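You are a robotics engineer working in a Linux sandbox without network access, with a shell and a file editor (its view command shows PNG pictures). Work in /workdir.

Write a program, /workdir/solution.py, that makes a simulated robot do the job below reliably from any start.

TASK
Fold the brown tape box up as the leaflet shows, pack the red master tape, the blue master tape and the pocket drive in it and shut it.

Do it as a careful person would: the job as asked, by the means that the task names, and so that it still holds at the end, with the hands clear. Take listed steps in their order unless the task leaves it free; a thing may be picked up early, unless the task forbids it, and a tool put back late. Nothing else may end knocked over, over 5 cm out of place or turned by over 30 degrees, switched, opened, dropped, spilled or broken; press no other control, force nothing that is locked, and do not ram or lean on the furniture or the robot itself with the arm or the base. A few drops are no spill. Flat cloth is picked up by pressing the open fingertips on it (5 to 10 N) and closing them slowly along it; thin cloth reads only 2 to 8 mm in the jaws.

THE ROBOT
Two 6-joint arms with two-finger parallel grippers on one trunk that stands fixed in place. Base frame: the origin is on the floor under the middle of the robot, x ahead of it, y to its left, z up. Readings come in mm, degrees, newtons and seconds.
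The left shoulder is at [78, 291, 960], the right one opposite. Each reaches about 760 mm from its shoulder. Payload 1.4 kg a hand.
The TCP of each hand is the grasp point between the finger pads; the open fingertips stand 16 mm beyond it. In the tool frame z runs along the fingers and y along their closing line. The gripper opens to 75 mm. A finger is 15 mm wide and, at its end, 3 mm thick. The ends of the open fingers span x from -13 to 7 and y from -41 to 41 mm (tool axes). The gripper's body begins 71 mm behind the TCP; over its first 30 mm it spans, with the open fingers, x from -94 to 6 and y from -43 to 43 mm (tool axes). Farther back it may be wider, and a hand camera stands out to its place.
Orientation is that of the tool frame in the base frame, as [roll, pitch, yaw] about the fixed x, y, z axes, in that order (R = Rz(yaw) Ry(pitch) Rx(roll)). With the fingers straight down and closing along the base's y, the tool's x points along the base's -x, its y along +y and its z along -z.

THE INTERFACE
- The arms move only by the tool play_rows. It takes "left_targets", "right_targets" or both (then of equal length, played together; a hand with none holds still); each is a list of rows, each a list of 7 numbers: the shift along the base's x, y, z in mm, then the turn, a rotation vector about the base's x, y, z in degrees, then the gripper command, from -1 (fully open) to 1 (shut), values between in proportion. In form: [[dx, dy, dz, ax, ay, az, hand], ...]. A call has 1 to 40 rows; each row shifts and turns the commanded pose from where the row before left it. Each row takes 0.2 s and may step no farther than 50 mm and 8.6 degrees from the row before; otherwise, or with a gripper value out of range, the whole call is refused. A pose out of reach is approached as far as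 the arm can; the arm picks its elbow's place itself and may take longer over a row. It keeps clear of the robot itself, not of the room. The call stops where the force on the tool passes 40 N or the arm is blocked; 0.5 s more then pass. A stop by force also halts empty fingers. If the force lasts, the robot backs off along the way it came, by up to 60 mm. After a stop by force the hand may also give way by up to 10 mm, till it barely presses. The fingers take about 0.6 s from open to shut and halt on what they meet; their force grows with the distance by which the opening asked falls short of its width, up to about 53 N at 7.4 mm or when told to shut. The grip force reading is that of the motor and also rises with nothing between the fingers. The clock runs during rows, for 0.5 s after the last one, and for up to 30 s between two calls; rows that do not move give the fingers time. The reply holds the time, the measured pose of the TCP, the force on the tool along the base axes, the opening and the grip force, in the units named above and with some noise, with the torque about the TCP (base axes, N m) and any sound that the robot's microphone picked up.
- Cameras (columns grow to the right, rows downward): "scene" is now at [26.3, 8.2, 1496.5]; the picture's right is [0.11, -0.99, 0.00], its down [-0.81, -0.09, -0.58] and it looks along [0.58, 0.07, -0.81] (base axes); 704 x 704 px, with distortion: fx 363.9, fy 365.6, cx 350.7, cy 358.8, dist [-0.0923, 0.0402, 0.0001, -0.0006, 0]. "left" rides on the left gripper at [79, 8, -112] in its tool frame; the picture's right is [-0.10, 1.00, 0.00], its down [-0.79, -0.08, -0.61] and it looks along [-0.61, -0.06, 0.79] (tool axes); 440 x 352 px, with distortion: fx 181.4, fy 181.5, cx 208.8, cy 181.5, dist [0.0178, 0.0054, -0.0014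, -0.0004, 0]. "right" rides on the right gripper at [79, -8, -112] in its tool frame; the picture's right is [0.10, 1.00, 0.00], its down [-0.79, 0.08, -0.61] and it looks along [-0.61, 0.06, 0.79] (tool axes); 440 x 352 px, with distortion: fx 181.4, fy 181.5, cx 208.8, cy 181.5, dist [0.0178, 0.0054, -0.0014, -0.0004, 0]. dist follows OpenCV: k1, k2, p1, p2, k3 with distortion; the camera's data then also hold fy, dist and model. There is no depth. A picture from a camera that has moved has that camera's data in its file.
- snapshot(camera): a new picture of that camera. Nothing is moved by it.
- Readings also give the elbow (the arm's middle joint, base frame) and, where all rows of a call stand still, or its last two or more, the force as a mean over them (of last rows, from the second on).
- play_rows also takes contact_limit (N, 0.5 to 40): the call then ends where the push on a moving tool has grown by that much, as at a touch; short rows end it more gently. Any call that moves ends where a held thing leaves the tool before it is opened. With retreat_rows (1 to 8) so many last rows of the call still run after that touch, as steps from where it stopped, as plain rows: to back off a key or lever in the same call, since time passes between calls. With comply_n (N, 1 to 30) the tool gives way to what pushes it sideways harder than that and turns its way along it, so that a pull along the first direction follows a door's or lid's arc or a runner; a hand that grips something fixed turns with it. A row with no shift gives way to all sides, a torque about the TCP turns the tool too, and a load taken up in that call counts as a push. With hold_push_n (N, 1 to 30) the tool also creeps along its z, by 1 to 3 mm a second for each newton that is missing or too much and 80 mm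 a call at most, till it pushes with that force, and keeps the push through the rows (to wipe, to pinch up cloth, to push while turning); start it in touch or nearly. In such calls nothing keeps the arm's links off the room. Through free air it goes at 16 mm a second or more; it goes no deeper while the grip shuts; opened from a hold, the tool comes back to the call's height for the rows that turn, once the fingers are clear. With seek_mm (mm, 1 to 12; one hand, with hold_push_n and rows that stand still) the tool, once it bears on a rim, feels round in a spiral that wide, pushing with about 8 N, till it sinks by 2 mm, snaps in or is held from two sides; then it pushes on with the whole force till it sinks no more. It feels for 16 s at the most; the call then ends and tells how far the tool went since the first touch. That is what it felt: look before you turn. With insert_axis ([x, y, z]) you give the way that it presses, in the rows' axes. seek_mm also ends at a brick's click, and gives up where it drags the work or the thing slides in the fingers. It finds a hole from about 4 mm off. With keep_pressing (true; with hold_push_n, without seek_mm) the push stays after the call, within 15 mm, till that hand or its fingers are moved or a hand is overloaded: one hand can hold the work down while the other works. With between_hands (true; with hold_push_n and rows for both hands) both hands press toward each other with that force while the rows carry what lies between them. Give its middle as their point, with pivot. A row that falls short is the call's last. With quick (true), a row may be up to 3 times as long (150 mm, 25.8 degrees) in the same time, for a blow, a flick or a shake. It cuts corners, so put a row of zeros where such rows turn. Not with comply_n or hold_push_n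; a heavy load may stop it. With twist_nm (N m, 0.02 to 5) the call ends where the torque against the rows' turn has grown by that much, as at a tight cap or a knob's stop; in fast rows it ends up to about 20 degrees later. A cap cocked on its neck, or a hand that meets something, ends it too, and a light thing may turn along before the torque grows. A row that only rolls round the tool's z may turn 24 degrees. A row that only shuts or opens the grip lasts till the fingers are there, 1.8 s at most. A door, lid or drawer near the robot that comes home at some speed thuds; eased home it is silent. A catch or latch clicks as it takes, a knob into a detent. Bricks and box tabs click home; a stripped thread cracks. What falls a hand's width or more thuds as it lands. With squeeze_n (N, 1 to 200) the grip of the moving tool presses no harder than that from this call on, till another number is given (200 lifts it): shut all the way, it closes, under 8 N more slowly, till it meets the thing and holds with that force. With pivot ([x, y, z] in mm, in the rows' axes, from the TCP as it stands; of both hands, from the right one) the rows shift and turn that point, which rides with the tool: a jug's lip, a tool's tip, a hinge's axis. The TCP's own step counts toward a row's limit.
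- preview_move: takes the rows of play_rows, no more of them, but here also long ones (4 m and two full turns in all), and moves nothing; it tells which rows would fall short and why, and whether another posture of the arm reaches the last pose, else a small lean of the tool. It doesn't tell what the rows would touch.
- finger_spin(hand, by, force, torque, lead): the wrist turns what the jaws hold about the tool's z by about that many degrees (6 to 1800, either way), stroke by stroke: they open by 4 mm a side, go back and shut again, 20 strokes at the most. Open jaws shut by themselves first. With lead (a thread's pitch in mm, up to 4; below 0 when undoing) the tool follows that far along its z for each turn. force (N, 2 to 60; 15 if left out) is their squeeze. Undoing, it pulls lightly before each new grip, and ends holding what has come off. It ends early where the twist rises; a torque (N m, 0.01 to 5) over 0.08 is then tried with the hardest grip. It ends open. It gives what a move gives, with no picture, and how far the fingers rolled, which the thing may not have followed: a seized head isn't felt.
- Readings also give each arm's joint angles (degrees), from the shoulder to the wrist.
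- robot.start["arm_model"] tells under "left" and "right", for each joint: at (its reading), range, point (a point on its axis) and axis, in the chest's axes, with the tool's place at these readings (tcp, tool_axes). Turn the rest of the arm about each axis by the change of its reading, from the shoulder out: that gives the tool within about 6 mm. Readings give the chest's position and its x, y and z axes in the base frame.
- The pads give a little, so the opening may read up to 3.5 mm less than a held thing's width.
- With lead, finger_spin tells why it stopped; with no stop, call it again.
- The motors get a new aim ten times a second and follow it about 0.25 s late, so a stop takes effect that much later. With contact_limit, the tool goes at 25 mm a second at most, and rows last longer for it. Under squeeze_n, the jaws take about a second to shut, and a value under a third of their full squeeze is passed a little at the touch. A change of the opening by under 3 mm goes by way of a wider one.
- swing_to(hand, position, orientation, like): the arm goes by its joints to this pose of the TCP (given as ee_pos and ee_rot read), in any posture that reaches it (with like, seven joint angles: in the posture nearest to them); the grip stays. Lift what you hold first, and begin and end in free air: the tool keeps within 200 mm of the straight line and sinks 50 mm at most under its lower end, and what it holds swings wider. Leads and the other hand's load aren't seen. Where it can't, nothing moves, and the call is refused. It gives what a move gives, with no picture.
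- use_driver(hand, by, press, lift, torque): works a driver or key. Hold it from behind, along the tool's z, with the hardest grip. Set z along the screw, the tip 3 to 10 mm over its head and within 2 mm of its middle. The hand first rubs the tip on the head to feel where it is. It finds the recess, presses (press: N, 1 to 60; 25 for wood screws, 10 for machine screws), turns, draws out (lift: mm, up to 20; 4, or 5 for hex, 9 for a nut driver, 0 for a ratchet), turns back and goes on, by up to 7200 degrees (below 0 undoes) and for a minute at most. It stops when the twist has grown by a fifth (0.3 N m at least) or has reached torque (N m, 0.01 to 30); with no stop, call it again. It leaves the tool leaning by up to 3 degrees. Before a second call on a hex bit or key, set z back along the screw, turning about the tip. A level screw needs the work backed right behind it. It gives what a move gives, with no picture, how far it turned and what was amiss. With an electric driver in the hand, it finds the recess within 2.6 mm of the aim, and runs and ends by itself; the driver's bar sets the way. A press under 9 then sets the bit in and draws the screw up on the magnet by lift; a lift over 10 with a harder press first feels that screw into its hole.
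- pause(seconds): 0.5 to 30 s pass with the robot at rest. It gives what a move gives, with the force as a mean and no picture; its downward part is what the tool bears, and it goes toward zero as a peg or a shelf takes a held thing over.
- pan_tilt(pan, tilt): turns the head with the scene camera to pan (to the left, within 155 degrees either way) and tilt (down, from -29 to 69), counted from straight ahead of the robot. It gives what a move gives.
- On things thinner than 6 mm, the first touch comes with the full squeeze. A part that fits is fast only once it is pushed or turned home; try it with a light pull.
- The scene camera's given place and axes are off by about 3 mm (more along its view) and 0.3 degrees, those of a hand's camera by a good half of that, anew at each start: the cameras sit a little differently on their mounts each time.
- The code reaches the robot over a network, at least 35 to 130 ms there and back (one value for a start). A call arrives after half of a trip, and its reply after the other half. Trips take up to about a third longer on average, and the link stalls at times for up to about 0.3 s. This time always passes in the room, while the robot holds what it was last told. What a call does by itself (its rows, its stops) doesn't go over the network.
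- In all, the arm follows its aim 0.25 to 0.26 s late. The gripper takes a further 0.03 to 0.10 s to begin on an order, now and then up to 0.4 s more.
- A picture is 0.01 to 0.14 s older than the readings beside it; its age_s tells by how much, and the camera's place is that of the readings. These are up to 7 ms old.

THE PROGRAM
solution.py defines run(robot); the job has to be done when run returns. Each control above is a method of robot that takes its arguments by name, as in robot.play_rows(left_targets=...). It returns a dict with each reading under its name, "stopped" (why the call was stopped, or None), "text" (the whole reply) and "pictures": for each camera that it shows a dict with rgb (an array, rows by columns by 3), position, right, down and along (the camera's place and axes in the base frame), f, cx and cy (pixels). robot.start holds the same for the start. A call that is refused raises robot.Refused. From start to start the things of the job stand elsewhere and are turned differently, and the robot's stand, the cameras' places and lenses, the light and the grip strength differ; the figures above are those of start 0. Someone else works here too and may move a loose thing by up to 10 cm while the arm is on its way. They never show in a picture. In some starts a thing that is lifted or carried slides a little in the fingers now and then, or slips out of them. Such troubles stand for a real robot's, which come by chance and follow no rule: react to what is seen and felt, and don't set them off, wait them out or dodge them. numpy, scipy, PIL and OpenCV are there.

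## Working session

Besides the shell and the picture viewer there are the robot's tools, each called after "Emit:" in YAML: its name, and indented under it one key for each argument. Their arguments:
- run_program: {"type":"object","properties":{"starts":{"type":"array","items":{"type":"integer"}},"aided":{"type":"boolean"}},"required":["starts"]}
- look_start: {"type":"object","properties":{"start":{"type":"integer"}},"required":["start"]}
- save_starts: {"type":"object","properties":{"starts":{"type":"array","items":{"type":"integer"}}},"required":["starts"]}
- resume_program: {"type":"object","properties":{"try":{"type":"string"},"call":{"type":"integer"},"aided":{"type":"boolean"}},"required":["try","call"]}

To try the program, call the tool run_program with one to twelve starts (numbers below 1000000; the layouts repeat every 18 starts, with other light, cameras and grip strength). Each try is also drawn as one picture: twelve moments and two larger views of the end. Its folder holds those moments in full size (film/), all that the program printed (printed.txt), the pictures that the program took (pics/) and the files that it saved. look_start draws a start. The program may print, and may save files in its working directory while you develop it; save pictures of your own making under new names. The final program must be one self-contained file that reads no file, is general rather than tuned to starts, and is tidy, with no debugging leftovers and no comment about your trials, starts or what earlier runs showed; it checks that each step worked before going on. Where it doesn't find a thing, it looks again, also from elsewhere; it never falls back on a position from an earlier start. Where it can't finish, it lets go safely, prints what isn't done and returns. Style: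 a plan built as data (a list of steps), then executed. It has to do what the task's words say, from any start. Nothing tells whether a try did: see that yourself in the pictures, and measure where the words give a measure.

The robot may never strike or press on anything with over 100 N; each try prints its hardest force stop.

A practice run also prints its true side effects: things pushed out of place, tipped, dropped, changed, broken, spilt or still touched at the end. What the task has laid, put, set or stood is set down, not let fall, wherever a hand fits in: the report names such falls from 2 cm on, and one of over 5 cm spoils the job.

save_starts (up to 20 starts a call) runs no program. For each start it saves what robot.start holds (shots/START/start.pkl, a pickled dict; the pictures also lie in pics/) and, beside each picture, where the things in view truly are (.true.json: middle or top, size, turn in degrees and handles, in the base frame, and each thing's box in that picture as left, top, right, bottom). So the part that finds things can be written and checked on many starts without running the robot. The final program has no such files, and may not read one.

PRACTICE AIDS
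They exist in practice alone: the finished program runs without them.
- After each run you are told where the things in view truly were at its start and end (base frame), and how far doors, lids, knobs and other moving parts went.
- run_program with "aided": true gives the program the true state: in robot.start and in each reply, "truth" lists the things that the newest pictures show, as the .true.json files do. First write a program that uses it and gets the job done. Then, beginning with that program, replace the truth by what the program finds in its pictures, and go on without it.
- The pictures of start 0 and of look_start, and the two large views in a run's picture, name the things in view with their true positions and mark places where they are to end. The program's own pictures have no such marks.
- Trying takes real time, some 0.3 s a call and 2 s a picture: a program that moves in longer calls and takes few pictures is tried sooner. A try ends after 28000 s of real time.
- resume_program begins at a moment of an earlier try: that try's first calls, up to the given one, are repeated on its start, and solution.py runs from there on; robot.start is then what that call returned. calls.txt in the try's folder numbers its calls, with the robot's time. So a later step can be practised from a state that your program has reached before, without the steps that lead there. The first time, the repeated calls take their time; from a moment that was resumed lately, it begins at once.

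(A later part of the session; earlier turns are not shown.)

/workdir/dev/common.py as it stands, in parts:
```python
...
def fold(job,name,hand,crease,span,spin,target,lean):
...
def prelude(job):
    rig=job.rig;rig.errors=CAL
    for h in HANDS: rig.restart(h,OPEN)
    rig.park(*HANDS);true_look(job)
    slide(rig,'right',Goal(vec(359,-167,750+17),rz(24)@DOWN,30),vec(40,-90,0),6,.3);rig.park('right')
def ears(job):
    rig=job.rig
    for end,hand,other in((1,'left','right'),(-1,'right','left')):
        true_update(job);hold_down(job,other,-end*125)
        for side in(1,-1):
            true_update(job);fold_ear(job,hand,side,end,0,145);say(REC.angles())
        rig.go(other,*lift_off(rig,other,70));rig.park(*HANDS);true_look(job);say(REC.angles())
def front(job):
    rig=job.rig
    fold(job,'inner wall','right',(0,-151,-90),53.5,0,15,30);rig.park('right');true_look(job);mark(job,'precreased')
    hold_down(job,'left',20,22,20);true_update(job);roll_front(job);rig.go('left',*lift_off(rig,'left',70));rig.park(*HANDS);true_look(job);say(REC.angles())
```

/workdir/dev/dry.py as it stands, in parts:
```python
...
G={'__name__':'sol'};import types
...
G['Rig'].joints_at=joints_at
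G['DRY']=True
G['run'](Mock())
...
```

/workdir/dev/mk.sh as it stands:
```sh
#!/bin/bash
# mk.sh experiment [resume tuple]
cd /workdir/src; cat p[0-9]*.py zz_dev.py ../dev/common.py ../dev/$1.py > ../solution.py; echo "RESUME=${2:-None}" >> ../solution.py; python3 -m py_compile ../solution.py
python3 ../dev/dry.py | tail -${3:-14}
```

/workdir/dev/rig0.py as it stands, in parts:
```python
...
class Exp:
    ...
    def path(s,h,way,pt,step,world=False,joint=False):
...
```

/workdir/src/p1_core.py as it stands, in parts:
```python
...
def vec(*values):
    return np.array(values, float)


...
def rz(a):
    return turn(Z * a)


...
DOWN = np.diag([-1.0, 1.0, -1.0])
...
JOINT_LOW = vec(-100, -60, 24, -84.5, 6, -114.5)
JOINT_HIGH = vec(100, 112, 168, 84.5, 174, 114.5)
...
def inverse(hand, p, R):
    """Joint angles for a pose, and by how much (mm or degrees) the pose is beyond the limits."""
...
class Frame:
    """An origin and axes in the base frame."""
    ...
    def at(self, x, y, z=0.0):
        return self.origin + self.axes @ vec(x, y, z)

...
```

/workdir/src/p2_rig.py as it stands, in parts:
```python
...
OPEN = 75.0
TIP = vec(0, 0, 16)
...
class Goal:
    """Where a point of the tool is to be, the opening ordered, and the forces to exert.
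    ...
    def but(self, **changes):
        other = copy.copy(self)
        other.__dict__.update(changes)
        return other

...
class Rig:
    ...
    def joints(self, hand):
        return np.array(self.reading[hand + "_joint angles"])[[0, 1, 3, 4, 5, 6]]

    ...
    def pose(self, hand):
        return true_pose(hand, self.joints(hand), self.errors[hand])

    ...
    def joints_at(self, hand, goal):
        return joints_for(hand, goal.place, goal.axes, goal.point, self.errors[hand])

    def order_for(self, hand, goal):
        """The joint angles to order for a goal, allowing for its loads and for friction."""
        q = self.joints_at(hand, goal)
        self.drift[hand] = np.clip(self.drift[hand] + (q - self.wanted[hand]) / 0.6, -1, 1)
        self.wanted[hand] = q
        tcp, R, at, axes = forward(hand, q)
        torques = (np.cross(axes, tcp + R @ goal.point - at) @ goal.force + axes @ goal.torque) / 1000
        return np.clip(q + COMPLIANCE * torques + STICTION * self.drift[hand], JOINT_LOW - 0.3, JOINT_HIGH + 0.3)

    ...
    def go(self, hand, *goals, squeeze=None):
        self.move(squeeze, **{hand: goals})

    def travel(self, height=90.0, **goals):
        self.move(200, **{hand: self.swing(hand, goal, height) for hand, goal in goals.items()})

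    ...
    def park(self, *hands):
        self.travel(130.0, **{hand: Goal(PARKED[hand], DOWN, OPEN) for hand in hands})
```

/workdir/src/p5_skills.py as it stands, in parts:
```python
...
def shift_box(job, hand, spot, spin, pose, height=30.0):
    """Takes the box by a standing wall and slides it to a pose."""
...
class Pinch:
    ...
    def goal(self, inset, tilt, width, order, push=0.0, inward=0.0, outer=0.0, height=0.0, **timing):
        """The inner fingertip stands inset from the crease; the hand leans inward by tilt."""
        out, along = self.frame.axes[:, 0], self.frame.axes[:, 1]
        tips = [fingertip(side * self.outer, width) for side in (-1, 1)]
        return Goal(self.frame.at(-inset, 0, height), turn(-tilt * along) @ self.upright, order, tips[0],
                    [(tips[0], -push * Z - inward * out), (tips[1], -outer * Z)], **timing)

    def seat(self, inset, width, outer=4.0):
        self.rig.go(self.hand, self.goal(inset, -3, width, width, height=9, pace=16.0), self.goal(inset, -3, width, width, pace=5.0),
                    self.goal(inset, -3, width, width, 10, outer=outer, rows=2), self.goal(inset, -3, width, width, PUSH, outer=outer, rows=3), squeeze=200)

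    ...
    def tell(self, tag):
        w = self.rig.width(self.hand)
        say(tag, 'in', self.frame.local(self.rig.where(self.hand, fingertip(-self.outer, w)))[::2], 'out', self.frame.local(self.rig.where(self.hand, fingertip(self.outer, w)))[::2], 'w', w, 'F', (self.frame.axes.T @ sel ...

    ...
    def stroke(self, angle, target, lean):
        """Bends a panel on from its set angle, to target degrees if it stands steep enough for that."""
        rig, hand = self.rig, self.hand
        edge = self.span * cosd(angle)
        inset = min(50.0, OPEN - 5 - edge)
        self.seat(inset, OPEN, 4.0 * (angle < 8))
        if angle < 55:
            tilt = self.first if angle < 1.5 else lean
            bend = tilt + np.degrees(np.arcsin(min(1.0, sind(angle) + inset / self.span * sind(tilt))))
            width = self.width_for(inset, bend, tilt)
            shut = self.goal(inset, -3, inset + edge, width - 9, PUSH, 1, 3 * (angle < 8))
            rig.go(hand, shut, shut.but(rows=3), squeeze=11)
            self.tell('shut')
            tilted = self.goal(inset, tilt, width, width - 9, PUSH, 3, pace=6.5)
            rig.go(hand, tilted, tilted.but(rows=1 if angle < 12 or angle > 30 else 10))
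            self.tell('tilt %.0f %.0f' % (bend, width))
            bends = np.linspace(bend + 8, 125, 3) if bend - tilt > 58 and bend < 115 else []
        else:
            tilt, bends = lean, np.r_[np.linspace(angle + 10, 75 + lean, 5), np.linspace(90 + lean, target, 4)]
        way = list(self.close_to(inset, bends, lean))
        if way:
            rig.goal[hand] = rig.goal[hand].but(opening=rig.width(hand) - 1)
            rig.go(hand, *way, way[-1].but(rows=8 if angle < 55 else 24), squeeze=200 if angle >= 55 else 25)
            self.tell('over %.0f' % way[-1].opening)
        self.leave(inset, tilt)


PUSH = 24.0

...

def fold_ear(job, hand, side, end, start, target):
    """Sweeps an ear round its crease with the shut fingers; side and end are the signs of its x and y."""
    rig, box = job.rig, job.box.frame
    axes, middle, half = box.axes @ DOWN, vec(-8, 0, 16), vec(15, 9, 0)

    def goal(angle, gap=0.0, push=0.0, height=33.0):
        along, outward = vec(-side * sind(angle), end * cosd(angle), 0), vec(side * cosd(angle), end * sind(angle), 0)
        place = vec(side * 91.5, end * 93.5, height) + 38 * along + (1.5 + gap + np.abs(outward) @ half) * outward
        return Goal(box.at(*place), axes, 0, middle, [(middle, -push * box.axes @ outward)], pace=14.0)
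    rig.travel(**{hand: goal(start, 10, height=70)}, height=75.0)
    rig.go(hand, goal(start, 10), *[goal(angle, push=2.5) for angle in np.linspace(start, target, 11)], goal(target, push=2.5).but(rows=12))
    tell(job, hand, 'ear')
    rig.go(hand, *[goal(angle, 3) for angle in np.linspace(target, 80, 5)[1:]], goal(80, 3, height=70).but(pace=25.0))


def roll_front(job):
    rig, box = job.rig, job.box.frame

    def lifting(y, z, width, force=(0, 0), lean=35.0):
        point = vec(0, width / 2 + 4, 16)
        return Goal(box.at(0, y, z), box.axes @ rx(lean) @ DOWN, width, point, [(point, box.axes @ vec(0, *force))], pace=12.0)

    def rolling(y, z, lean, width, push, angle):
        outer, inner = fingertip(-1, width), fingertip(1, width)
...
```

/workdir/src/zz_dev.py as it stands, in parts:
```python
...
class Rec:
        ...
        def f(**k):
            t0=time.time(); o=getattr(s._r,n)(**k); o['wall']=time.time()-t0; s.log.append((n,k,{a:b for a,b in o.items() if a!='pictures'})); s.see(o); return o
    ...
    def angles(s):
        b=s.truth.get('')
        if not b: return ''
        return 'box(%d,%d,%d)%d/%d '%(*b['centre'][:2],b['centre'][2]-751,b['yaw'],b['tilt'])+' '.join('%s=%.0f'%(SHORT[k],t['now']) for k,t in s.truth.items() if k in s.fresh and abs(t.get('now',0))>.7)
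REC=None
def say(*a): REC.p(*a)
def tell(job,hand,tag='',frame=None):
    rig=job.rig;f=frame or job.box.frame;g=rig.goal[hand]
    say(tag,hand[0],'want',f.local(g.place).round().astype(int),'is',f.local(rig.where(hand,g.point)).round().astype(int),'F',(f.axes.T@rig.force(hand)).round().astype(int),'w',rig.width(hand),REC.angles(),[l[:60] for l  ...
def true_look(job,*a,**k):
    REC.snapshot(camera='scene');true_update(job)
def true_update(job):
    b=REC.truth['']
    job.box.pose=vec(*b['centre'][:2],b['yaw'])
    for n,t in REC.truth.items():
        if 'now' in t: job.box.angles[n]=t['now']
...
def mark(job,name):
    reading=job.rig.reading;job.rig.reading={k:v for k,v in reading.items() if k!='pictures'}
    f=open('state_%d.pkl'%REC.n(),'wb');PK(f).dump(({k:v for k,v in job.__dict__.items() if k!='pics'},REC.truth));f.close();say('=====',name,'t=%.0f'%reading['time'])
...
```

View /workdir/start0/pics/000_scene.png

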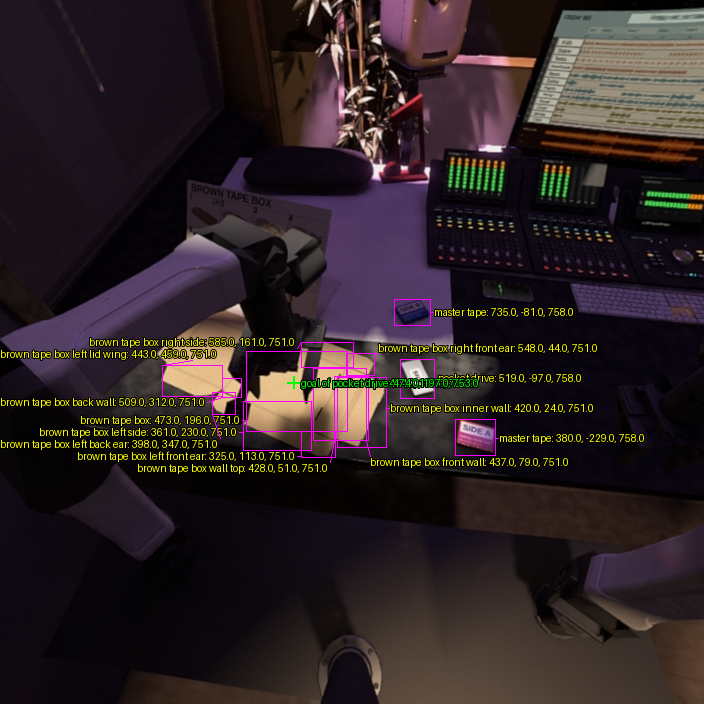

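```bash
cd /workdir; cat > /tmp/v.py <<'E'
import pickle,sys,glob,numpy as np
np.set_printoptions(suppress=True,precision=1,linewidth=200)
L=pickle.load(open(glob.glob('/workdir/runs/%03d_*'%int(sys.argv[1]))[0]+'/log.pkl','rb'))
h=sys.argv[4] if len(sys.argv)>4 else 'left'
for i in range(int(sys.argv[2]),int(sys.argv[3])+1):
    n,k,o=L[i]
    if n!='play_rows' or h+'_targets' not in k: continue
    r=np.array(k[h+'_targets'])
    print(i,len(r),'sq',k.get('squeeze_n'),'sum',r[:,:6].sum(0),'g',(37.5*(1-r[[0,-1],6])),'| p',np.array(o[h+'_ee_pos']),'F',np.array(o[h+'_contact_force']),'w',o[h+'_grip_width'],o[h+'_grasp_force'],(o['stopped'] or '')[:200])
    if o['stopped']: print(r[:5])
E
python3 /tmp/v.py 35 35 66
```

```text
35 24 sq 200 sum [ 103.  -373.4 -203.     0.8   -1.9  -78.3] g [75. 75.] | p [284.   79.2 808.5] F [-1.8  1.4 -0.1] w 75.1 0.0 
36 10 sq 200 sum [-53.1  24.6 -84.7   2.6  12.8   0.9] g [75. 75.] | p [276.4  77.8 762.3] F [ 2.4 -0.1 28.1] w 74.6 0.0 
37 4 sq 11 sum [10.7 -1.9  1.3 -0.4 -1.7 -0. ] g [60.1 60.1] | p [279.8  79.1 763.8] F [ 1.3 -0.9 27.1] w 66.6 7.8 
38 8 sq None sum [ 50.8 -11.5   8.2  -5.2   4.9  -1.5] g [60.1 60.1] | p [292.8  82.4 771.7] F [-2.1 -2.  23.5] w 63.9 0.1 
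39 7 sq None sum [ -8.1 -12.9  41.8   2.5 -16.4   1.8] g [66.7 75. ] | p [281.4  80.7 772. ] F [ 1.1 -0.8 -1. ] w 74.3 0.1 
40 8 sq 200 sum [-56.2  26.1 -50.7   3.   13.1   0.8] g [75. 75.] | p [273.2  78.  763. ] F [ 2.4 -2.  29.3] w 74.1 0.1 
41 4 sq 11 sum [10.7 -1.8  1.2 -0.4 -1.6 -0.2] g [55.6 55.6] | p [280.8  78.7 769.6] F [ 1.  -1.   4.9] w 69.4 0.1 stopped in row 4 (left hand): the force on the tool passed its limit at 40 N (the readings are from after the stop); the commanded pose is now the measured one
[[10.7 -1.8  1.2 -0.4 -1.6 -0.2 -0.5]
 [ 0.   0.   0.   0.   0.   0.  -0.5]
 [ 0.   0.   0.   0.   0.   0.  -0.5]
 [ 0.   0.   0.   0.   0.   0.  -0.5]]
42 9 sq None sum [25.  0. 65.  0.  0.  0.] g [75. 75.] | p [298.2  80.9 824.6] F [ 0.  -0.7 -1.1] w 73.3 0.1 
44 5 sq 200 sum [-20.4  -0.7 -17.2   0.8  -2.   -0.4] g [75. 75.] | p [280.9  77.9 812.9] F [ 0.  -0.1  0. ] w 73.3 0.1 
45 10 sq 200 sum [-52.4  24.6 -86.2   2.6  12.7   0.8] g [75. 75.] | p [272.5  78.2 762.7] F [ 0.1 -0.5 27.2] w 73.0 0.0 
46 4 sq 11 sum [10.7 -1.8  1.2 -0.4 -1.6 -0.2] g [55.5 55.5] | p [280.4  79.1 769.4] F [ 0.6 -1.3  5.2] w 67.6 0.0 stopped in row 2 (left hand): the force on the tool passed its limit at 40 N (the readings are from after the stop); the commanded pose is now the measured one
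[[10.7 -1.8  1.2 -0.4 -1.6 -0.2 -0.5]
 [ 0.   0.   0.   0.   0.   0.  -0.5]
 [ 0.   0.   0.   0.   0.   0.  -0.5]
 [ 0.   0.   0.   0.   0.   0.  -0.5]]
47 9 sq None sum [25.  0. 65.  0.  0.  0.] g [75. 75.] | p [298.1  82.3 822.9] F [ 0.   0.5 -1. ] w 74.7 0.1 
49 5 sq 200 sum [-19.8  -1.9 -14.9   0.3  -2.3  -0.2] g [75. 75.] | p [281.7  76.2 814.4] F [-2.   1.7  0.7] w 74.7 0.0 
50 10 sq 200 sum [-52.4  24.6 -86.3   2.6  12.7   0.8] g [75. 75.] | p [273.3  76.5 764.5] F [ 1.8 -1.8 26.3] w 74.5 0.0 
51 4 sq 11 sum [10.7 -1.8  1.2 -0.4 -1.6 -0.2] g [55.5 55.5] | p [279.9  77.8 769.5] F [ 1.3 -1.8  3.8] w 69.9 0.4 stopped in row 3 (left hand): the force on the tool passed its limit at 40 N (the readings are from after the stop); the commanded pose is now the measured one
[[10.7 -1.8  1.2 -0.4 -1.6 -0.2 -0.5]
 [ 0.   0.   0.   0.   0.   0.  -0.5]
 [ 0.   0.   0.   0.   0.   0.  -0.5]
 [ 0.   0.   0.   0.   0.   0.  -0.5]]
52 9 sq None sum [25.  0. 65.  0.  0.  0.] g [75. 75.] | p [300.8  79.7 826.6] F [ 0.8 -0.1 -1.9] w 73.8 0.1 
54 5 sq 200 sum [-23.7   0.4 -18.7   0.4  -2.    0. ] g [75. 75.] | p [280.2  77.2 813.5] F [-0.5  1.4  0.5] w 73.8 0.0 
55 10 sq 200 sum [-52.2  24.6 -86.1   2.6  12.7   0.8] g [75. 75.] | p [271.8  76.8 764.2] F [ 3.6 -0.9 27.5] w 73.2 0.0 
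56 4 sq 11 sum [10.7 -1.8  1.2 -0.4 -1.6 -0.2] g [55.5 55.5] | p [274.6  78.3 764.6] F [ 1.3 -0.1 26.5] w 65.7 7.0 
57 16 sq None sum [108.1 -15.8 -11.4 -11.5  13.8  -6.9] g [55.5 55.5] | p [299.3  89.7 773. ] F [-1.9 -2.1 22.1] w 56.9 1.5 
58 8 sq None sum [-65.8  -8.5  60.7   9.2 -25.1   6.6] g [61.4 75. ] | p [275.8  80.2 773.2] F [ 0.1 -1.1  0.3] w 74.5 0.0 
59 8 sq 200 sum [-49.8  23.8 -46.    2.5  12.8   0.7] g [75. 75.] | p [271.1  79.  765. ] F [ 1.8  0.1 25.9] w 74.4 0.1 
60 4 sq 11 sum [10.4 -1.   0.2 -0.2 -1.6 -0.2] g [50.8 50.8] | p [275.6  80.  765.5] F [-1.4 -1.4 25.8] w 63.0 8.8 
61 25 sq None sum [109.1 -13.3 -16.7 -11.1  13.7  -6.9] g [50.8 50.8] | p [299.1  92.9 771.5] F [-3.9 -1.3 21.2] w 51.1 0.1 
62 8 sq None sum [-68.8  -8.8  62.6   9.2 -24.8   6.7] g [57.1 75. ] | p [277.4  79.6 773. ] F [ 0.6 -1.  -0.6] w 74.9 0.0 
63 8 sq 200 sum [-47.4  23.6 -46.3   2.4  12.9   0.7] g [75. 75.] | p [276.   76.4 765. ] F [ 1.5 -1.2 25.9] w 74.8 0.1 
64 4 sq 11 sum [10.4 -1.   0.2 -0.2 -1.6 -0.2] g [38.9 38.9] | p [283.9  77.7 769.9] F [ 0.6 -0.7  4.4] w 65.6 0.5 stopped in row 4 (left hand): the force on the tool passed its limit at 40 N (the readings are from after the stop); the commanded pose is now the measured one
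[[10.4 -1.   0.2 -0.2 -1.6 -0.2 -0. ]
 [ 0.   0.   0.   0.   0.   0.  -0. ]
 [ 0.   0.   0.   0.   0.   0.  -0. ]
 [ 0.   0.   0.   0.   0.   0.  -0. ]]
65 9 sq None sum [25.  0. 65.  0.  0.  0.] g [75. 75.] | p [304.5  80.2 828.3] F [ 0.5  0.7 -1. ] w 74.6 0.2 
```

```bash
cd /workdir; python3 - <<'E'
s=open('src/p5_skills.py').read()
s=s.replace("self.goal(inset, -3, width, width, 10, outer=outer, rows=2), self.goal(inset, -3, width, width, PUSH, outer=outer, rows=3), squeeze=200)",
"self.goal(inset, -3, width, width, SEAT, outer=outer, rows=4), squeeze=200)")
s=s.replace("shut = self.goal(inset, -3, inset + edge, width - 9, PUSH, 1, 3 * (angle < 8))\n            rig.go(hand, shut, shut.but(rows=3), squeeze=11)",
"shut = self.goal(inset, -3, inset + edge, width - 9, SEAT, 1, 3 * (angle < 8))\n            rig.goal[hand] = rig.goal[hand].but(opening=width - 9)\n            rig.go(hand, shut.but(rows=3), shut.but(rows=2), squeeze=11)")
s=s.replace("rig.go(hand, tilted, tilted.but(rows=1 if","rig.go(hand, self.goal(inset, -3, inset + edge, width - 9, PUSH, 2, rows=3), tilted, tilted.but(rows=1 if")
s=s.replace("PUSH = 24.0","PUSH, SEAT = 24.0, 15.0")
open('src/p5_skills.py','w').write(s)
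s=open('src/zz_dev.py').read()
s=s.replace("REC=None\n","REC=None\ntry: RUN=int(os.path.basename(os.getcwd())[:3])\nexcept ValueError: RUN=0\n")
open('src/zz_dev.py','w').write(s)
E
cat > dev/f3.py <<'E'
def main(job):
    global SEAT,PUSH
    SEAT,PUSH=[(15,24),(12,23),(18,24)][RUN%3];say('variant',RUN,SEAT,PUSH)
    rig=job.rig;prelude(job)
    fold(job,'far side','left',(91.5,10,0),51.5,-90,90,35);true_update(job)
    shift_box(job,'left',(93,30),-90,vec(400,130,12));rig.park('left');true_look(job);mark(job,'shifted')
    fold(job,'near side','left',(-91.5,-10,180),51.5,-90,90,35);rig.park('left');true_look(job);mark(job,'near')
    ears(job);mark(job,'ears');front(job);mark(job,'front')
E
dev/mk.sh f3
```

```text
#180 wall 0 sim 394.4000000000005
```

Emit:
run_program:
  starts: [14,14,14]
  aided: true

```text
start 14: the program ran to its end; ended at 340 s after 132 calls; force stops 0; side effects: none; picture: runs/036_start14/film.png
truly, at the start (base frame, mm): brown tape box middle [331.0, 69.0, 751.0], turned 7.0 degrees; master tape middle [359.0, -167.0, 760.0], turned -66.0 degrees; brown tape box inside top [331.0, 70.0, 753.0], turned 7.0 degrees; master tape middle [283.0, -289.0, 758.0], turned 136.0 degrees; pocket drive middle [508.0, -250.0, 760.0], turned 91.0 degrees; brown tape box left side middle [215.0, 54.0, 751.0], turned to -0.0 degrees (shut 90.0, open 0.0); brown tape box front wall middle [347.0, -53.0, 751.0], turned to -0.0 degrees (shut 90.0, open 0.0); brown tape box left front ear middle [231.0, -68.0, 751.0], turned to -0.0 degrees (shut 90.0, open 0.0); brown tape box back wall middle [316.0, 190.0, 751.0], turned to 0.0 degrees (shut 90.0, open 0.0); brown tape box left back ear middle [200.0, 175.0, 751.0],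 turned to 0.0 degrees (shut 90.0, open 0.0); brown tape box wall top middle [350.0, -81.0, 751.0], turned to -0.0 degrees (shut 90.0, open 0.0); brown tape box right side middle [448.0, 83.0, 751.0], turned to -0.0 degrees (shut 90.0, open 0.0); brown tape box inner wall middle [354.0, -110.0, 751.0], turned to 0.0 degrees (shut 90.0, open 0.0); brown tape box right front ear middle [463.0, -38.0, 751.0], turned to -0.0 degrees (shut 90.0, open 0.0); brown tape box right back ear middle [432.0, 204.0, 751.0], turned to 0.0 degrees (shut 90.0, open 0.0); brown tape box lid middle [302.0, 306.0, 751.0], turned to 0.0 degrees (shut 90.0, open 0.0)
truly, at the end (base frame, mm): brown tape box middle [390.0, 126.0, 751.0], turned 14.0 degrees; master tape middle [399.0, -256.0, 758.0], turned -66.0 degrees; brown tape box inside top [390.0, 128.0, 753.0], turned 14.0 degrees; master tape middle [283.0, -289.0, 758.0], turned 136.0 degrees; pocket drive middle [508.0, -250.0, 760.0], turned 91.0 degrees; brown tape box left lid wing middle [229.0, 337.0, 752.0], turned to 0.2 degrees (shut 90.0, open 0.0); brown tape box lid flap middle [307.0, 468.0, 752.0], turned to 0.0 degrees (shut 90.0, open 0.0); brown tape box lid middle [334.0, 359.0, 752.0], turned to -0.0 degrees (shut 90.0, open 0.0); brown tape box left back ear middle [269.0, 222.0, 777.0], turned to 0.5 degrees (shut 90.0, open 0.0); brown tape box right lid wing middle [437.0, 387.0, 752.0], turned to 0.1 degrees (shut 90.0, open 0.0); brown tape box back wall middle [362.0, 245.0, 752.0], turned to 0.0 degrees (shut 90.0, open 0.0); brown tape box right back ear middle [454.0, 267.0, 777.0], turned to 0.9 degrees (shut 90.0, open 0.0); brown tape box left side middle [297.0, 104.0, 777.0], turned to 80.3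 degrees (shut 90.0, open 0.0)
truly, parts that move: brown tape box left side turns from 90 (shut) to 0 (open) degrees: -0 at the start, -0 to 139.2 on the way, 80.3 at the end; brown tape box front wall turns from 90 (shut) to 0 (open) degrees: -0 at the start, -0.7 to 2.2 on the way, 0 at the end; brown tape box left front ear turns from 90 (shut) to 0 (open) degrees: -0 at the start, -9.6 to 1.2 on the way, 1 at the end; brown tape box back wall turns from 90 (shut) to 0 (open) degrees: 0 at the start, -1.3 to 0.2 on the way, 0 at the end; brown tape box left back ear turns from 90 (shut) to 0 (open) degrees: 0 at the start, -9.6 to 1.5 on the way, 0.5 at the end; brown tape box wall top turns from 90 (shut) to 0 (open) degrees: -0 at the start, -0.1 to 89.1 on the way, 49.5 at the end; brown tape box right side turns from 90 (shut) to 0 (open) degrees: -0 at the start, -0 to 142.1 on the way, 81.9 at the end; brown tape box inner wall turns from 90 (shut) to 0 (open) degrees: 0 at the start, 0 to 22.6 on the way, 7.3 at the end
```

```bash
cd /workdir; cat runs/036*/log.txt | grep -v 'shut in' | cut -c1-200 | tail -75
```

```text
#0 variant 36 15 24
#4 slide r want [  28 -332   17] is [  27 -333   17] F [0 1 5] w 29.9 box(331,69,1)7/0  
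#8 far side 0.0
#11 tilt 18 69 in [-20.1  -4.1] out [40.1  8.9] w 61.6 F [ 5 21] box(329,68,0)7/0 fS=4
#12 far side 3.9
#15 tilt 51 64 in [-24.1  -2.8] out [21.5 26.8] w 54.4 F [ 3 21] box(330,68,0)7/0 fS=4
#16 far side 4.1
#19 tilt 51 64 in [-20.7  -2.8] out [24.5 27.2] w 54.2 F [ 4 20] box(330,68,0)7/0 fS=19
#20 far side 19.3
#23 tilt 70 60 in [-20.3  -2.5] out [21.2 25.2] w 49.9 F [ 6 20] box(328,68,0)7/0 fS=66
#24 far side 33.7
#27 tilt 94 49 in [-29.6  -2.4] out [ 3.5 18.7] w 39.3 F [ 6 20] box(329,68,0)7/0 fS=99
#28 over 22 in [-28.6  -2.3] out [-10.7   9.7] w 21.6 F [ 5 22] box(329,68,0)7/0 fS=119
#29 far side 63.1
#31 over 24 in [-48.3  -1.8] out [-28.2  12. ] w 24.4 F [ 5 23] box(329,68,0)7/0 fS=142 fFE=-16 fBE=-16
#32 far side 82.1
#36 shift l want [168  91  30] is [167  91  29] F [-2  1  0] w 2.1 box(399,127,1)12/0 fS=90 fFE=-2 fBE=-2 
#39 ===== shifted t=110
#40 near side 0.2
#43 tilt 18 69 in [-14.4  -0.1] out [43.7 13.7] w 59.7 F [ 2 23] box(397,127,0)12/0 fS=82 fFE=-2 fBE=-2
#44 near side 0.1
#47 tilt 18 69 in [-14.3  -0.3] out [45.2 14.1] w 61.2 F [ 3 23] box(394,126,0)12/0 nS=3 fS=82 fFE=-2 fBE=-2
#48 near side 2.7
#51 tilt 50 64 in [-14.5  -1.4] out [32.4 31.8] w 57.5 F [ 3 21] box(391,126,0)12/0 nS=51 fS=82 fFE=-2 fBE=-2
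#52 near side 21.1
#55 tilt 72 59 in [-14.6  -1.6] out [25.7 27.4] w 49.7 F [ 5 21] box(390,126,0)12/0 nS=70 fS=82 fFE=-2 fBE=-2
#56 near side 35.8
#59 tilt 99 46 in [-24.4  -1.9] out [ 5.6 18.9] w 36.5 F [ 4 22] box(388,126,0)12/0 nS=102 fS=82 fFE=-2 fBE=-2
#60 over 23 in [-24.2  -2.6] out [-5.9 10.6] w 22.6 F [ 5 21] box(388,126,0)12/0 nS=119 fS=82 fFE=-2 fBE=-2
#61 near side 62.9
#63 over 24 in [-43.5  -2.9] out [-23.8  11.3] w 24.3 F [ 4 20] box(388,126,0)12/0 nS=139 nFE=-10 nBE=-10 fS=82 fFE=-2 fBE=-2
#64 near side 80.4
#67 ===== near t=190
#71 ear l want [54 73 33] is [73 59 35] F [-2  1  0] w 0.0 box(388,126,1)12/0 nS=80 BW=-1 fS=82 fFE=-2 fBE=1 
#72 box(388,126,1)12/0 nS=80 BW=-1 fS=82 fFE=-2 fBE=1 lid=1
#74 ear l want [-54  73  33] is [-73  95  37] F [0 6 3] w 0.0 box(388,126,0)12/0 nS=119 nBE=2 fS=82 fFE=-2 
#75 box(388,126,1)12/0 nS=81 nBE=1 fS=82 fFE=-2
#78 box(388,126,1)12/0 nS=80 nBE=1 fBE=1
#82 ear r want [ 54 -73  33] is [ 66 -62  32] F [3 2 0] w 0.2 box(388,126,1)12/0 nS=80 nBE=1 fS=82 fBE=1 
#83 box(388,126,1)12/0 nS=80 nBE=1 fS=82 fBE=1
#85 ear r want [-54 -73  33] is [-73 -91  39] F [-1 -7  3] w 0.2 box(388,126,0)12/0 nS=120 nFE=1 fS=82 IW=1 fBE=1 
#86 box(388,126,1)12/0 nS=81 nFE=1 fS=82 IW=1 fBE=1
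#89 box(388,126,1)12/0 nS=80 fBE=1
#89 ===== ears t=256
#90 inner wall 1.6
#93 tilt 41 66 in [-20.8  -0.2] out [35.5 27.3] w 62.7 F [ 6 28] box(388,126,0)13/0 nS=80 nFE=1 WT=21 fS=82 IW=18
#94 inner wall 7.0
#97 tilt 46 66 in [-15.3  -0.7] out [36.9 25.6] w 58.5 F [ 9 28] box(389,124,1)13/0 nS=80 nFE=1 WT=24 fS=82 IW=20 fBE=1
#98 inner wall 9.5
#101 tilt 49 65 in [-17.3   0.2] out [34.3 26.3] w 57.8 F [ 2 24] box(391,125,1)14/0 nS=80 nFE=1 WT=26 fS=82 IW=21
#102 inner wall 11.7
#105 ===== precreased t=296
#109 under r want [   0 -200    9] is [  -3 -197   10] F [3 0 0] w 0.1 box(391,126,0)14/0 nS=80 nFE=1 WT=7 fS=82 IW=5 fBE=1 
#110 lift r want [   0 -185   13] is [  -2 -192   17] F [ 0 -6  2] w 0.1 box(391,126,0)14/0 nS=80 nFE=1 WT=11 fS=82 IW=8 fBE=1 
#111 lift r want [   0 -170   19] is [  -1 -186   29] F [ -1 -10   3] w 0.1 box(391,126,0)14/0 nS=80 nFE=1 WT=19 fS=82 IW=16 fBE=1 
#112 lift r want [   0 -155   24] is [   1 -150   39] F [ 0 -5  0] w 0.1 box(390,126,0)14/0 nS=80 FW=2 nFE=1 WT=57 fS=82 IW=23 fBE=1 
#113 lift r want [   0 -140   30] is [   1 -131   45] F [-1 -3 -1] w 0.1 box(390,126,0)14/0 nS=80 FW=2 nFE=1 WT=89 fS=82 IW=20 fBE=1 
#114 lift r want [   0 -125   36] is [ -1 -95  63] F [0 0 0] w 0.1 box(390,126,0)14/0 nS=80 FW=1 nFE=1 WT=50 fS=82 IW=7 fBE=1 
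#115 lift r want [   0 -110   40] is [ -1 -76  68] F [-2  0  0] w 0.1 box(390,126,0)14/0 nS=80 FW=1 nFE=1 WT=50 fS=82 IW=7 fBE=1 
#116 lift r want [  0 -99  42] is [ -4 -64  65] F [-1  0  0] w 0.1 box(390,126,0)14/0 nS=80 FW=1 nFE=1 WT=50 fS=82 IW=7 fBE=1 
#119 back r want [   0 -135   66] is [  -2 -135   65] F [-1 -1  0] w 0.1 box(390,126,0)14/0 nS=80 FW=1 nFE=1 WT=50 fS=82 IW=7 fBE=1 
#120 lift r want [   0 -110   70] is [ -2 -93  81] F [-4 -1  0] w 29.8 box(390,126,0)14/0 nS=80 FW=1 nFE=1 WT=50 fS=82 IW=7 fBE=1 
#121 lift r want [  0 -85  70] is [ -5 -72  69] F [-2 -1  0] w 44.4 box(390,126,0)14/0 nS=80 FW=1 nFE=1 WT=50 fS=82 IW=7 fBE=1 
#122 up r want [  0 -62  67] is [ -5 -55  55] F [-5 -2  1] w 50.5 box(390,126,0)14/0 nS=80 FW=1 nFE=1 WT=50 fS=82 IW=7 fBE=1 
#124 level r want [   0 -100   30] is [ -11 -117    4] F [-2  1  4] w 47.5 box(390,126,0)14/0 nS=80 nFE=1 WT=50 fS=82 IW=7 fBE=1 
#125 45 r want [   0 -100   27] is [  -9 -112    5] F [-1 -1  2] w 33.1 box(390,126,0)14/0 nS=80 nFE=1 WT=50 fS=82 IW=7 fBE=1 
#127 80 r want [  0 -99  16] is [  -4 -101    6] F [ 5  2 -1] w 13.7 box(390,126,0)14/0 nS=80 nFE=1 WT=50 fS=82 IW=7 fBE=1 
#128 shut r want [  0 -99  14] is [  -2 -100   11] F [1 1 0] w 0.0 box(390,126,0)14/0 nS=80 nFE=1 WT=50 fS=82 IW=7 fBE=1 
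#129 off r want [   0 -105   80] is [   0 -106   79] F [-3 -1 -1] w 20.9 box(390,126,0)14/0 nS=80 nFE=1 WT=50 fS=82 IW=7 fBE=1 
#132 box(390,126,0)14/0 nS=80 fBE=1
#132 ===== front t=340
#132 wall 435 sim None
```

View /workdir/runs/036_start14/film.png

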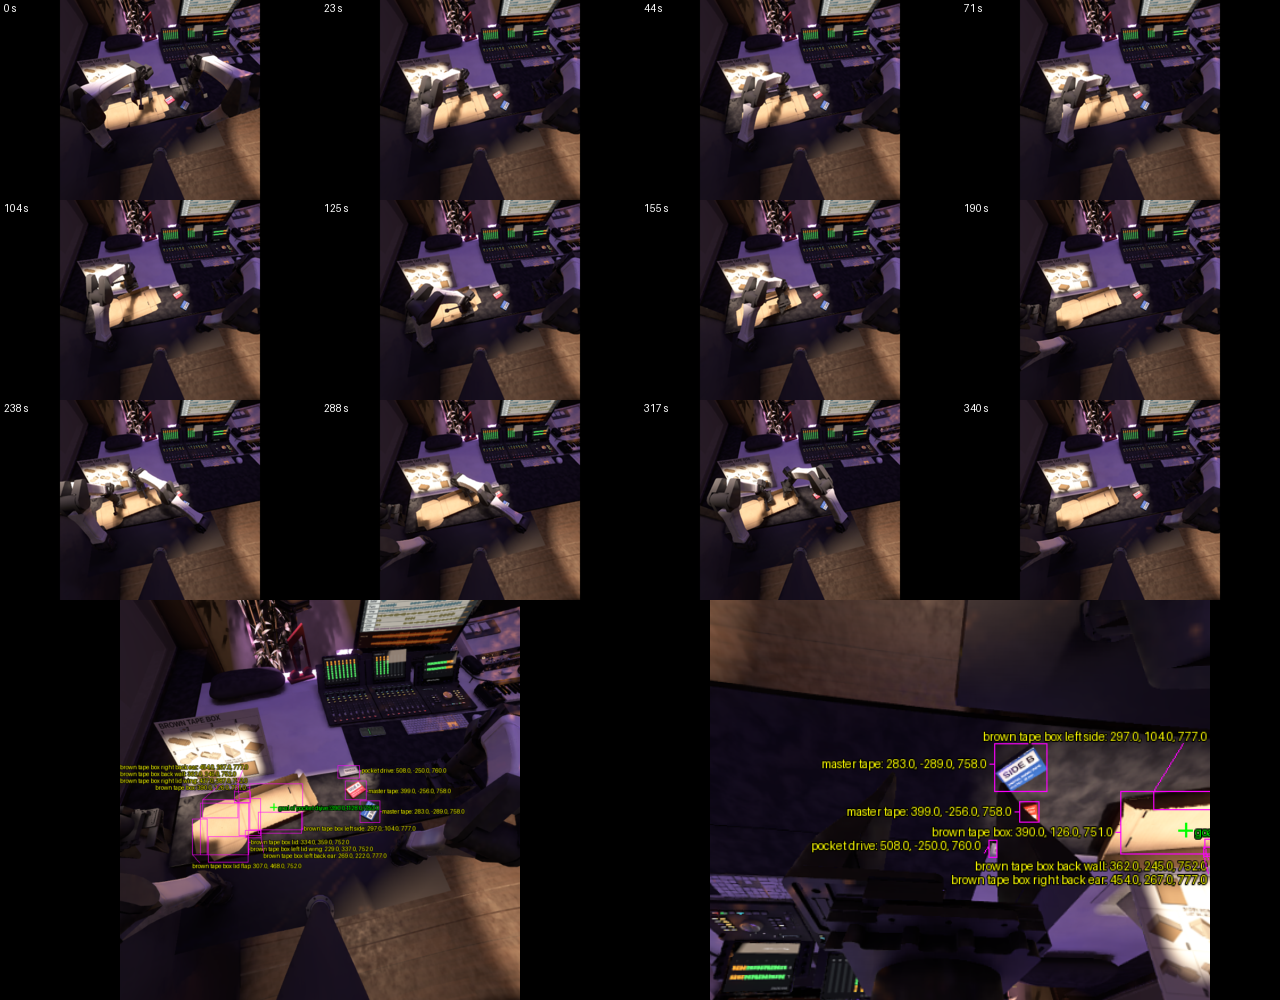

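```bash
cd /workdir; python3 - <<'E'
s=open('src/p5_skills.py').read()
a=s.index('def fold_ear');b=s.index('def roll_front')
s=s[:a]+'''def fold_ear(job, hand, side, end, start, target):
    """Grips an ear and turns it round its crease; side and end are the signs of its x and y."""
    rig, box = job.rig, job.box.frame
    sense, arm = side * end, 46.0 if side > 0 else 28.0

    def goal(angle, opening, height=28.0):
        place = vec(side * 92, end * 93.5, height) + rz(sense * angle) @ Y * end * arm
        return Goal(box.at(*place), box.axes @ rz(sense * (angle - 90)) @ DOWN, opening, pace=16.0)
    first = next(angle for angle in np.arange(start, 90, 3.0) if rig.reaches(hand, goal(angle, 0)))
    wide = min(OPEN, 36 + first - start)
    rig.travel(**{hand: goal(first, wide, 70)}, height=75.0)
    rig.go(hand, goal(first, wide))
    tell(job, hand, 'down %d' % first)
    rig.go(hand, goal(first, 0).but(rows=3), *[goal(angle, 0) for angle in np.linspace(first, 70, 7)])
    tell(job, hand, 'ear')
    rig.go(hand, *[goal(angle, 0) for angle in np.linspace(70, target, 9)], goal(target, 0).but(rows=14))
    tell(job, hand, 'ear')
    rig.go(hand, *[goal(angle, 0) for angle in np.linspace(target, 95, 6)[1:]], goal(92, 26).but(rows=2), goal(92, 26, 70).but(pace=25.0))


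'''+s[b:]
open('src/p5_skills.py','w').write(s)
s=open('src/p2_rig.py').read()
s=s.replace('''    def order_for(self''','''    def reaches(self, hand, goal):
        """Whether the arm can take a goal's pose with room left in its joints."""
        q = self.joints_at(hand, goal)
        return bool(np.all(q > JOINT_LOW + 1) and np.all(q < JOINT_HIGH - 1))

    def order_for(self''')
open('src/p2_rig.py','w').write(s)
E
cat > dev/f4.py <<'E'
def main(job):
    true_look(job);say(REC.angles())
    ears(job);mark(job,'ears');front(job);mark(job,'front')
E
dev/mk.sh f4 "(36,67)"
```

```text
    try: main(job)
         ~~~~^^^^^
  File "solution.py", line 696, in main
    ears(job);mark(job,'ears');front(job);mark(job,'front')
    ~~~~^^^^^
  File "solution.py", line 688, in ears
    true_update(job);fold_ear(job,hand,side,end,0,145);say(REC.angles())
                     ~~~~~~~~^^^^^^^^^^^^^^^^^^^^^^^^^
  File "solution.py", line 551, in fold_ear
    first = next(angle for angle in np.arange(start, 90, 3.0) if rig.reaches(hand, goal(angle, 0)))
StopIteration

#85 wall 4 sim 245.50000000000006
```

Emit:
resume_program:
  try: "036_start14"
  call: 67
  aided: true

```text
start 14: the program ran to its end; ended at 206 s after 9 calls; force stops 0; side effects: tape box front is still touched; picture: runs/037_start14/film.png
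truly, at the start (base frame, mm): brown tape box middle [331.0, 69.0, 751.0], turned 7.0 degrees; master tape middle [359.0, -167.0, 760.0], turned -66.0 degrees; brown tape box inside top [331.0, 70.0, 753.0], turned 7.0 degrees; master tape middle [283.0, -289.0, 758.0], turned 136.0 degrees; pocket drive middle [508.0, -250.0, 760.0], turned 91.0 degrees; brown tape box left side middle [215.0, 54.0, 751.0], turned to -0.0 degrees (shut 90.0, open 0.0); brown tape box front wall middle [347.0, -53.0, 751.0], turned to -0.0 degrees (shut 90.0, open 0.0); brown tape box left front ear middle [231.0, -68.0, 751.0], turned to -0.0 degrees (shut 90.0, open 0.0); brown tape box back wall middle [316.0, 190.0, 751.0], turned to 0.0 degrees (shut 90.0, open 0.0); brown tape box left back ear middle [200.0, 175.0, 751.0], turned to 0.0 degrees (shut 90.0, open 0.0); brown tape box wall top middle [350.0, -81.0, 751.0], turned to -0.0 degrees (shut 90.0, open 0.0); brown tape box right side middle [448.0, 83.0, 751.0], turned to -0.0 degrees (shut 90.0, open 0.0); brown tape box inner wall middle [354.0, -110.0, 751.0], turned to 0.0 degrees (shut 90.0, open 0.0); brown tape box right front ear middle [463.0, -38.0, 751.0], turned to -0.0 degrees (shut 90.0, open 0.0); brown tape box right back ear middle [432.0, 204.0, 751.0], turned to 0.0 degrees (shut 90.0, open 0.0); brown tape box lid middle [302.0, 306.0, 751.0], turned to 0.0 degrees (shut 90.0, open 0.0)
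truly, at the end (base frame, mm): brown tape box middle [401.0, 49.0, 752.0], turned 14.0 degrees; master tape middle [399.0, -256.0, 758.0], turned -66.0 degrees; brown tape box inside top [401.0, 51.0, 753.0], turned 14.0 degrees; master tape middle [283.0, -289.0, 758.0], turned 136.0 degrees; pocket drive middle [508.0, -250.0, 760.0], turned 91.0 degrees; brown tape box front wall middle [430.0, -70.0, 752.0], turned to -0.0 degrees (shut 90.0, open 0.0); brown tape box wall top middle [437.0, -98.0, 752.0], turned to 0.4 degrees (shut 90.0, open 0.0); brown tape box right side middle [500.0, 74.0, 775.0], turned to 65.1 degrees (shut 90.0, open 0.0); brown tape box inner wall middle [444.0, -125.0, 752.0], turned to -0.0 degrees (shut 90.0, open 0.0); brown tape box right front ear middle [531.0, -45.0, 774.0], turned to -3.6 degrees (shut 90.0, open 0.0); brown tape box right back ear middle [473.0, 192.0, 774.0], turned to -3.6 degrees (shut 90.0, open 0.0); brown tape box left front ear middle [317.0, -98.0, 752.0], turned to 0.1 degrees (shut 90.0, open 0.0); brown tape box left side middle [287.0, 21.0, 752.0], turned to 0.3 degrees (shut 90.0, open 0.0); brown tape box back wall middle [372.0, 168.0, 751.0], turned to 0.0 degrees (shut 90.0, open 0.0); brown tape box right lid wing middle [447.0, 310.0, 752.0], turned to 0.1 degrees (shut 90.0, open 0.0); leaflet middle [668.0, 325.0, 883.0], turned -90.0 degrees
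truly, parts that move: brown tape box left side turns from 90 (shut) to 0 (open) degrees: -0 at the start, -0 to 0.3 on the way, 0.3 at the end; brown tape box front wall turns from 90 (shut) to 0 (open) degrees: -0 at the start, -0 to 0.3 on the way, -0 at the end; brown tape box left front ear turns from 90 (shut) to 0 (open) degrees: -0 at the start, -0 to 0.1 on the way, 0.1 at the end; brown tape box back wall turns from 90 (shut) to 0 (open) degrees: 0 at the start, 0 to 0.3 on the way, 0 at the end; brown tape box left back ear turns from 90 (shut) to 0 (open) degrees: 0 at the start, 0 to 0.2 on the way, 0.2 at the end; brown tape box wall top turns from 90 (shut) to 0 (open) degrees: -0 at the start, -0.1 to 0.4 on the way, 0.4 at the end; brown tape box right side turns from 90 (shut) to 0 (open) degrees: -0 at the start, -0 to 129 on the way, 65.1 at the end; brown tape box inner wall turns from 90 (shut) to 0 (open) degrees: 0 at the start, -0.1 to 0 on the way, -0 at the end
```

```bash
cd /workdir; cat $(ls -d runs/* | tail -1)/log.txt | grep -v 'shut in' | cut -c1-200 | tail -75
```

```text
#68 box(401,49,0)14/0 fBE=-4
#72 down 0 l want [ 92 140  28] is [173  73  89] F [0 0 0] w 36.1 box(401,49,0)14/0 fS=65 fFE=-4 fBE=-4 
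#73 ear l want [ 49 109  28] is [145  33  95] F [-1  0 -1] w 0.0 box(401,49,0)14/0 fS=65 fFE=-4 fBE=-4 
#76          ~~~~^^^^^
  File "solution.py", line 696, in main
    ears(job);mark(job,'ears');front(job);mark(job,'front')
    ~~~~^^^^^
  File "solution.py", line 688, in ears
    true_update(job);fold_ear(job,hand,side,end,0,145);say(REC.angles())
                     ~~~~~~~~^^^^^^^^^^^^^^^^^^^^^^^^^
  File "solution.py", line 558, in fold_ear
    rig.go(hand, *[goal(angle, 0) for angle in np.linspace(70, target, 9)], goal(target, 0).but(rows=14))
    ~~~~~~^^^^^^^^^^^^^^^^^^^^^^^^^^^^^^^^^^^^^^^^^^^^^^^^^^^^^^^^^^^^^^^^^^^^^^^^^^^^^^^^^^^^^^^^^^^^^^^
  File "solution.py", line 349, in go
    self.move(squeeze, **{hand: goals})
    ~~~~~~~~~^^^^^^^^^^^^^^^^^^^^^^^^^^
  File "solution.py", line 332, in move
    raise Trouble("a move was stopped: " + reasons[0])
<run_path>.Trouble: a move was stopped: row 3 (row 3: joint 4 at its end (1 is at the shoulder); short by 4.0 mm and 2.0 degrees)

#76 wall 25 sim 206.1
```

```bash
cd /workdir; python3 - <<'E'
s=open('dev/dry.py').read()
s=s.replace("G['DRY']=True","""o_sh=G['shift_box']
def shift_box(job,hand,spot,spin,pose,*a,**k):
    o_sh(job,hand,spot,spin,pose,*a,**k)
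    for t in G['REC'].start['truth']:
        if t['name']=='brown tape box': t['centre']=[*pose[:2],751];t['yaw']=pose[2]
G['shift_box']=shift_box
G['DRY']=True""")
open('dev/dry.py','w').write(s)
E
cat > dev/f3.py <<'E'
def main(job):
    rig=job.rig;prelude(job)
    fold(job,'far side','left',(91.5,10,0),51.5,-90,90,35);true_update(job)
    shift_box(job,'left',(93,30),-90,vec(404,130,10));rig.park('left');true_look(job);mark(job,'shifted')
    fold(job,'near side','left',(-91.5,-10,180),51.5,-90,90,35);rig.park('left');true_look(job);mark(job,'near')
    ears(job);mark(job,'ears');front(job);mark(job,'front')
E
dev/mk.sh f3
```

```text
    try: main(job)
         ~~~~^^^^^
  File "solution.py", line 699, in main
    ears(job);mark(job,'ears');front(job);mark(job,'front')
    ~~~~^^^^^
  File "solution.py", line 688, in ears
    true_update(job);fold_ear(job,hand,side,end,0,145);say(REC.angles())
                     ~~~~~~~~^^^^^^^^^^^^^^^^^^^^^^^^^
  File "solution.py", line 551, in fold_ear
    first = next(angle for angle in np.arange(start, 90, 3.0) if rig.reaches(hand, goal(angle, 0)))
StopIteration

#108 wall 0 sim 258.00000000000006
```

```bash
cd /workdir; cat > /tmp/t.py <<'E'
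exec(open('/workdir/src/p1_core.py').read());exec(open('/workdir/src/p2_rig.py').read())
np.set_printoptions(suppress=True,precision=0,linewidth=200)
for pose in [(404,130,10),(400,130,0),(400,60,0),(430,100,0),(430,100,-15),(450,130,0)]:
  box=Frame(vec(*pose[:2],750),rz(pose[2]));print(pose)
  for hand,end in(('left',1),('right',-1)):
    for side in(1,-1):
        sense,arm=side*end,46 if side>0 else 28
        o=[]
        for angle in(0,20,45,70,90,120,145):
            place = vec(side * 92, end * 93.5, 28) + rz(sense * angle) @ Y * end * arm
            R=box.axes @ rz(sense * (angle - 90)) @ DOWN
            q,e=inverse(hand,box.at(*place)-R@TIP,R);j=np.argmax(np.maximum(JOINT_LOW-q,q-JOINT_HIGH))
            o.append('%4.0f(%d)'%(e,j+1))
        print(' ',hand,side,*o)
E
python3 /tmp/t.py
```

```text
(404, 130, 10)
  left 1  -36(4)  -36(4)  -37(4)  -37(4)  -37(4)  -37(4)  -36(4)
  left -1   -9(6)  -29(6)  -38(3)  -44(3)  -47(3)  -49(4)  -48(3)
  right 1   51(3)   51(3)   50(3)   50(3)   50(3)   51(3)   52(3)
  right -1    7(6)  -14(6)  -35(4)  -30(4)  -26(4)  -22(4)  -23(4)
(400, 130, 0)
  left 1  -34(4)  -34(4)  -34(4)  -34(4)  -34(4)  -34(4)  -34(4)
  left -1  -23(6)  -36(3)  -42(3)  -48(3)  -48(4)  -48(4)  -48(3)
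  right 1   26(3)   25(3)   25(3)   25(3)   25(3)   26(3)   27(3)
  right -1   22(6)    0(6)  -26(6)  -33(4)  -29(4)  -24(4)  -23(4)
(400, 60, 0)
  left 1  -31(4)  -31(4)  -31(4)  -31(4)  -31(4)  -31(4)  -31(4)
  left -1   -8(6)  -28(6)  -46(3)  -47(4)  -46(4)  -45(4)  -46(4)
  right 1  -18(4)  -18(4)  -18(4)  -18(4)  -18(4)  -18(4)  -17(4)
  right -1   14(6)   -8(6)  -34(6)  -40(4)  -37(4)  -35(4)  -34(4)
(430, 100, 0)
  left 1  -27(4)  -27(4)  -27(4)  -27(4)  -27(4)  -27(4)  -27(4)
  left -1  -17(6)  -37(6)  -48(4)  -46(4)  -44(4)  -44(4)  -45(4)
  right 1   33(3)   32(3)   32(3)   32(3)   32(3)   33(3)   34(3)
  right -1   16(6)   -6(6)  -32(6)  -32(4)  -29(4)  -25(4)  -24(4)
(430, 100, -15)
  left 1  -19(4)  -20(4)  -20(4)  -20(4)  -20(4)  -20(4)  -20(4)
  left -1  -37(6)  -46(4)  -44(4)  -42(4)  -41(4)  -42(4)  -45(4)
  right 1  -12(4)  -13(4)  -13(4)  -13(4)  -12(4)  -12(4)  -11(6)
  right -1   38(6)   15(6)  -12(6)  -35(4)  -31(4)  -25(4)  -22(4)
(450, 130, 0)
  left 1  -23(4)  -23(4)  -24(4)  -24(4)  -24(4)  -24(4)  -23(4)
  left -1  -24(6)  -43(6)  -46(4)  -44(4)  -43(4)  -43(4)  -44(4)
  right 1   66(3)   65(3)   65(3)   65(3)   65(3)   66(3)   67(3)
  right -1   17(6)   -5(6)  -30(6)  -25(4)  -20(4)  -13(4)  -11(4)
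```

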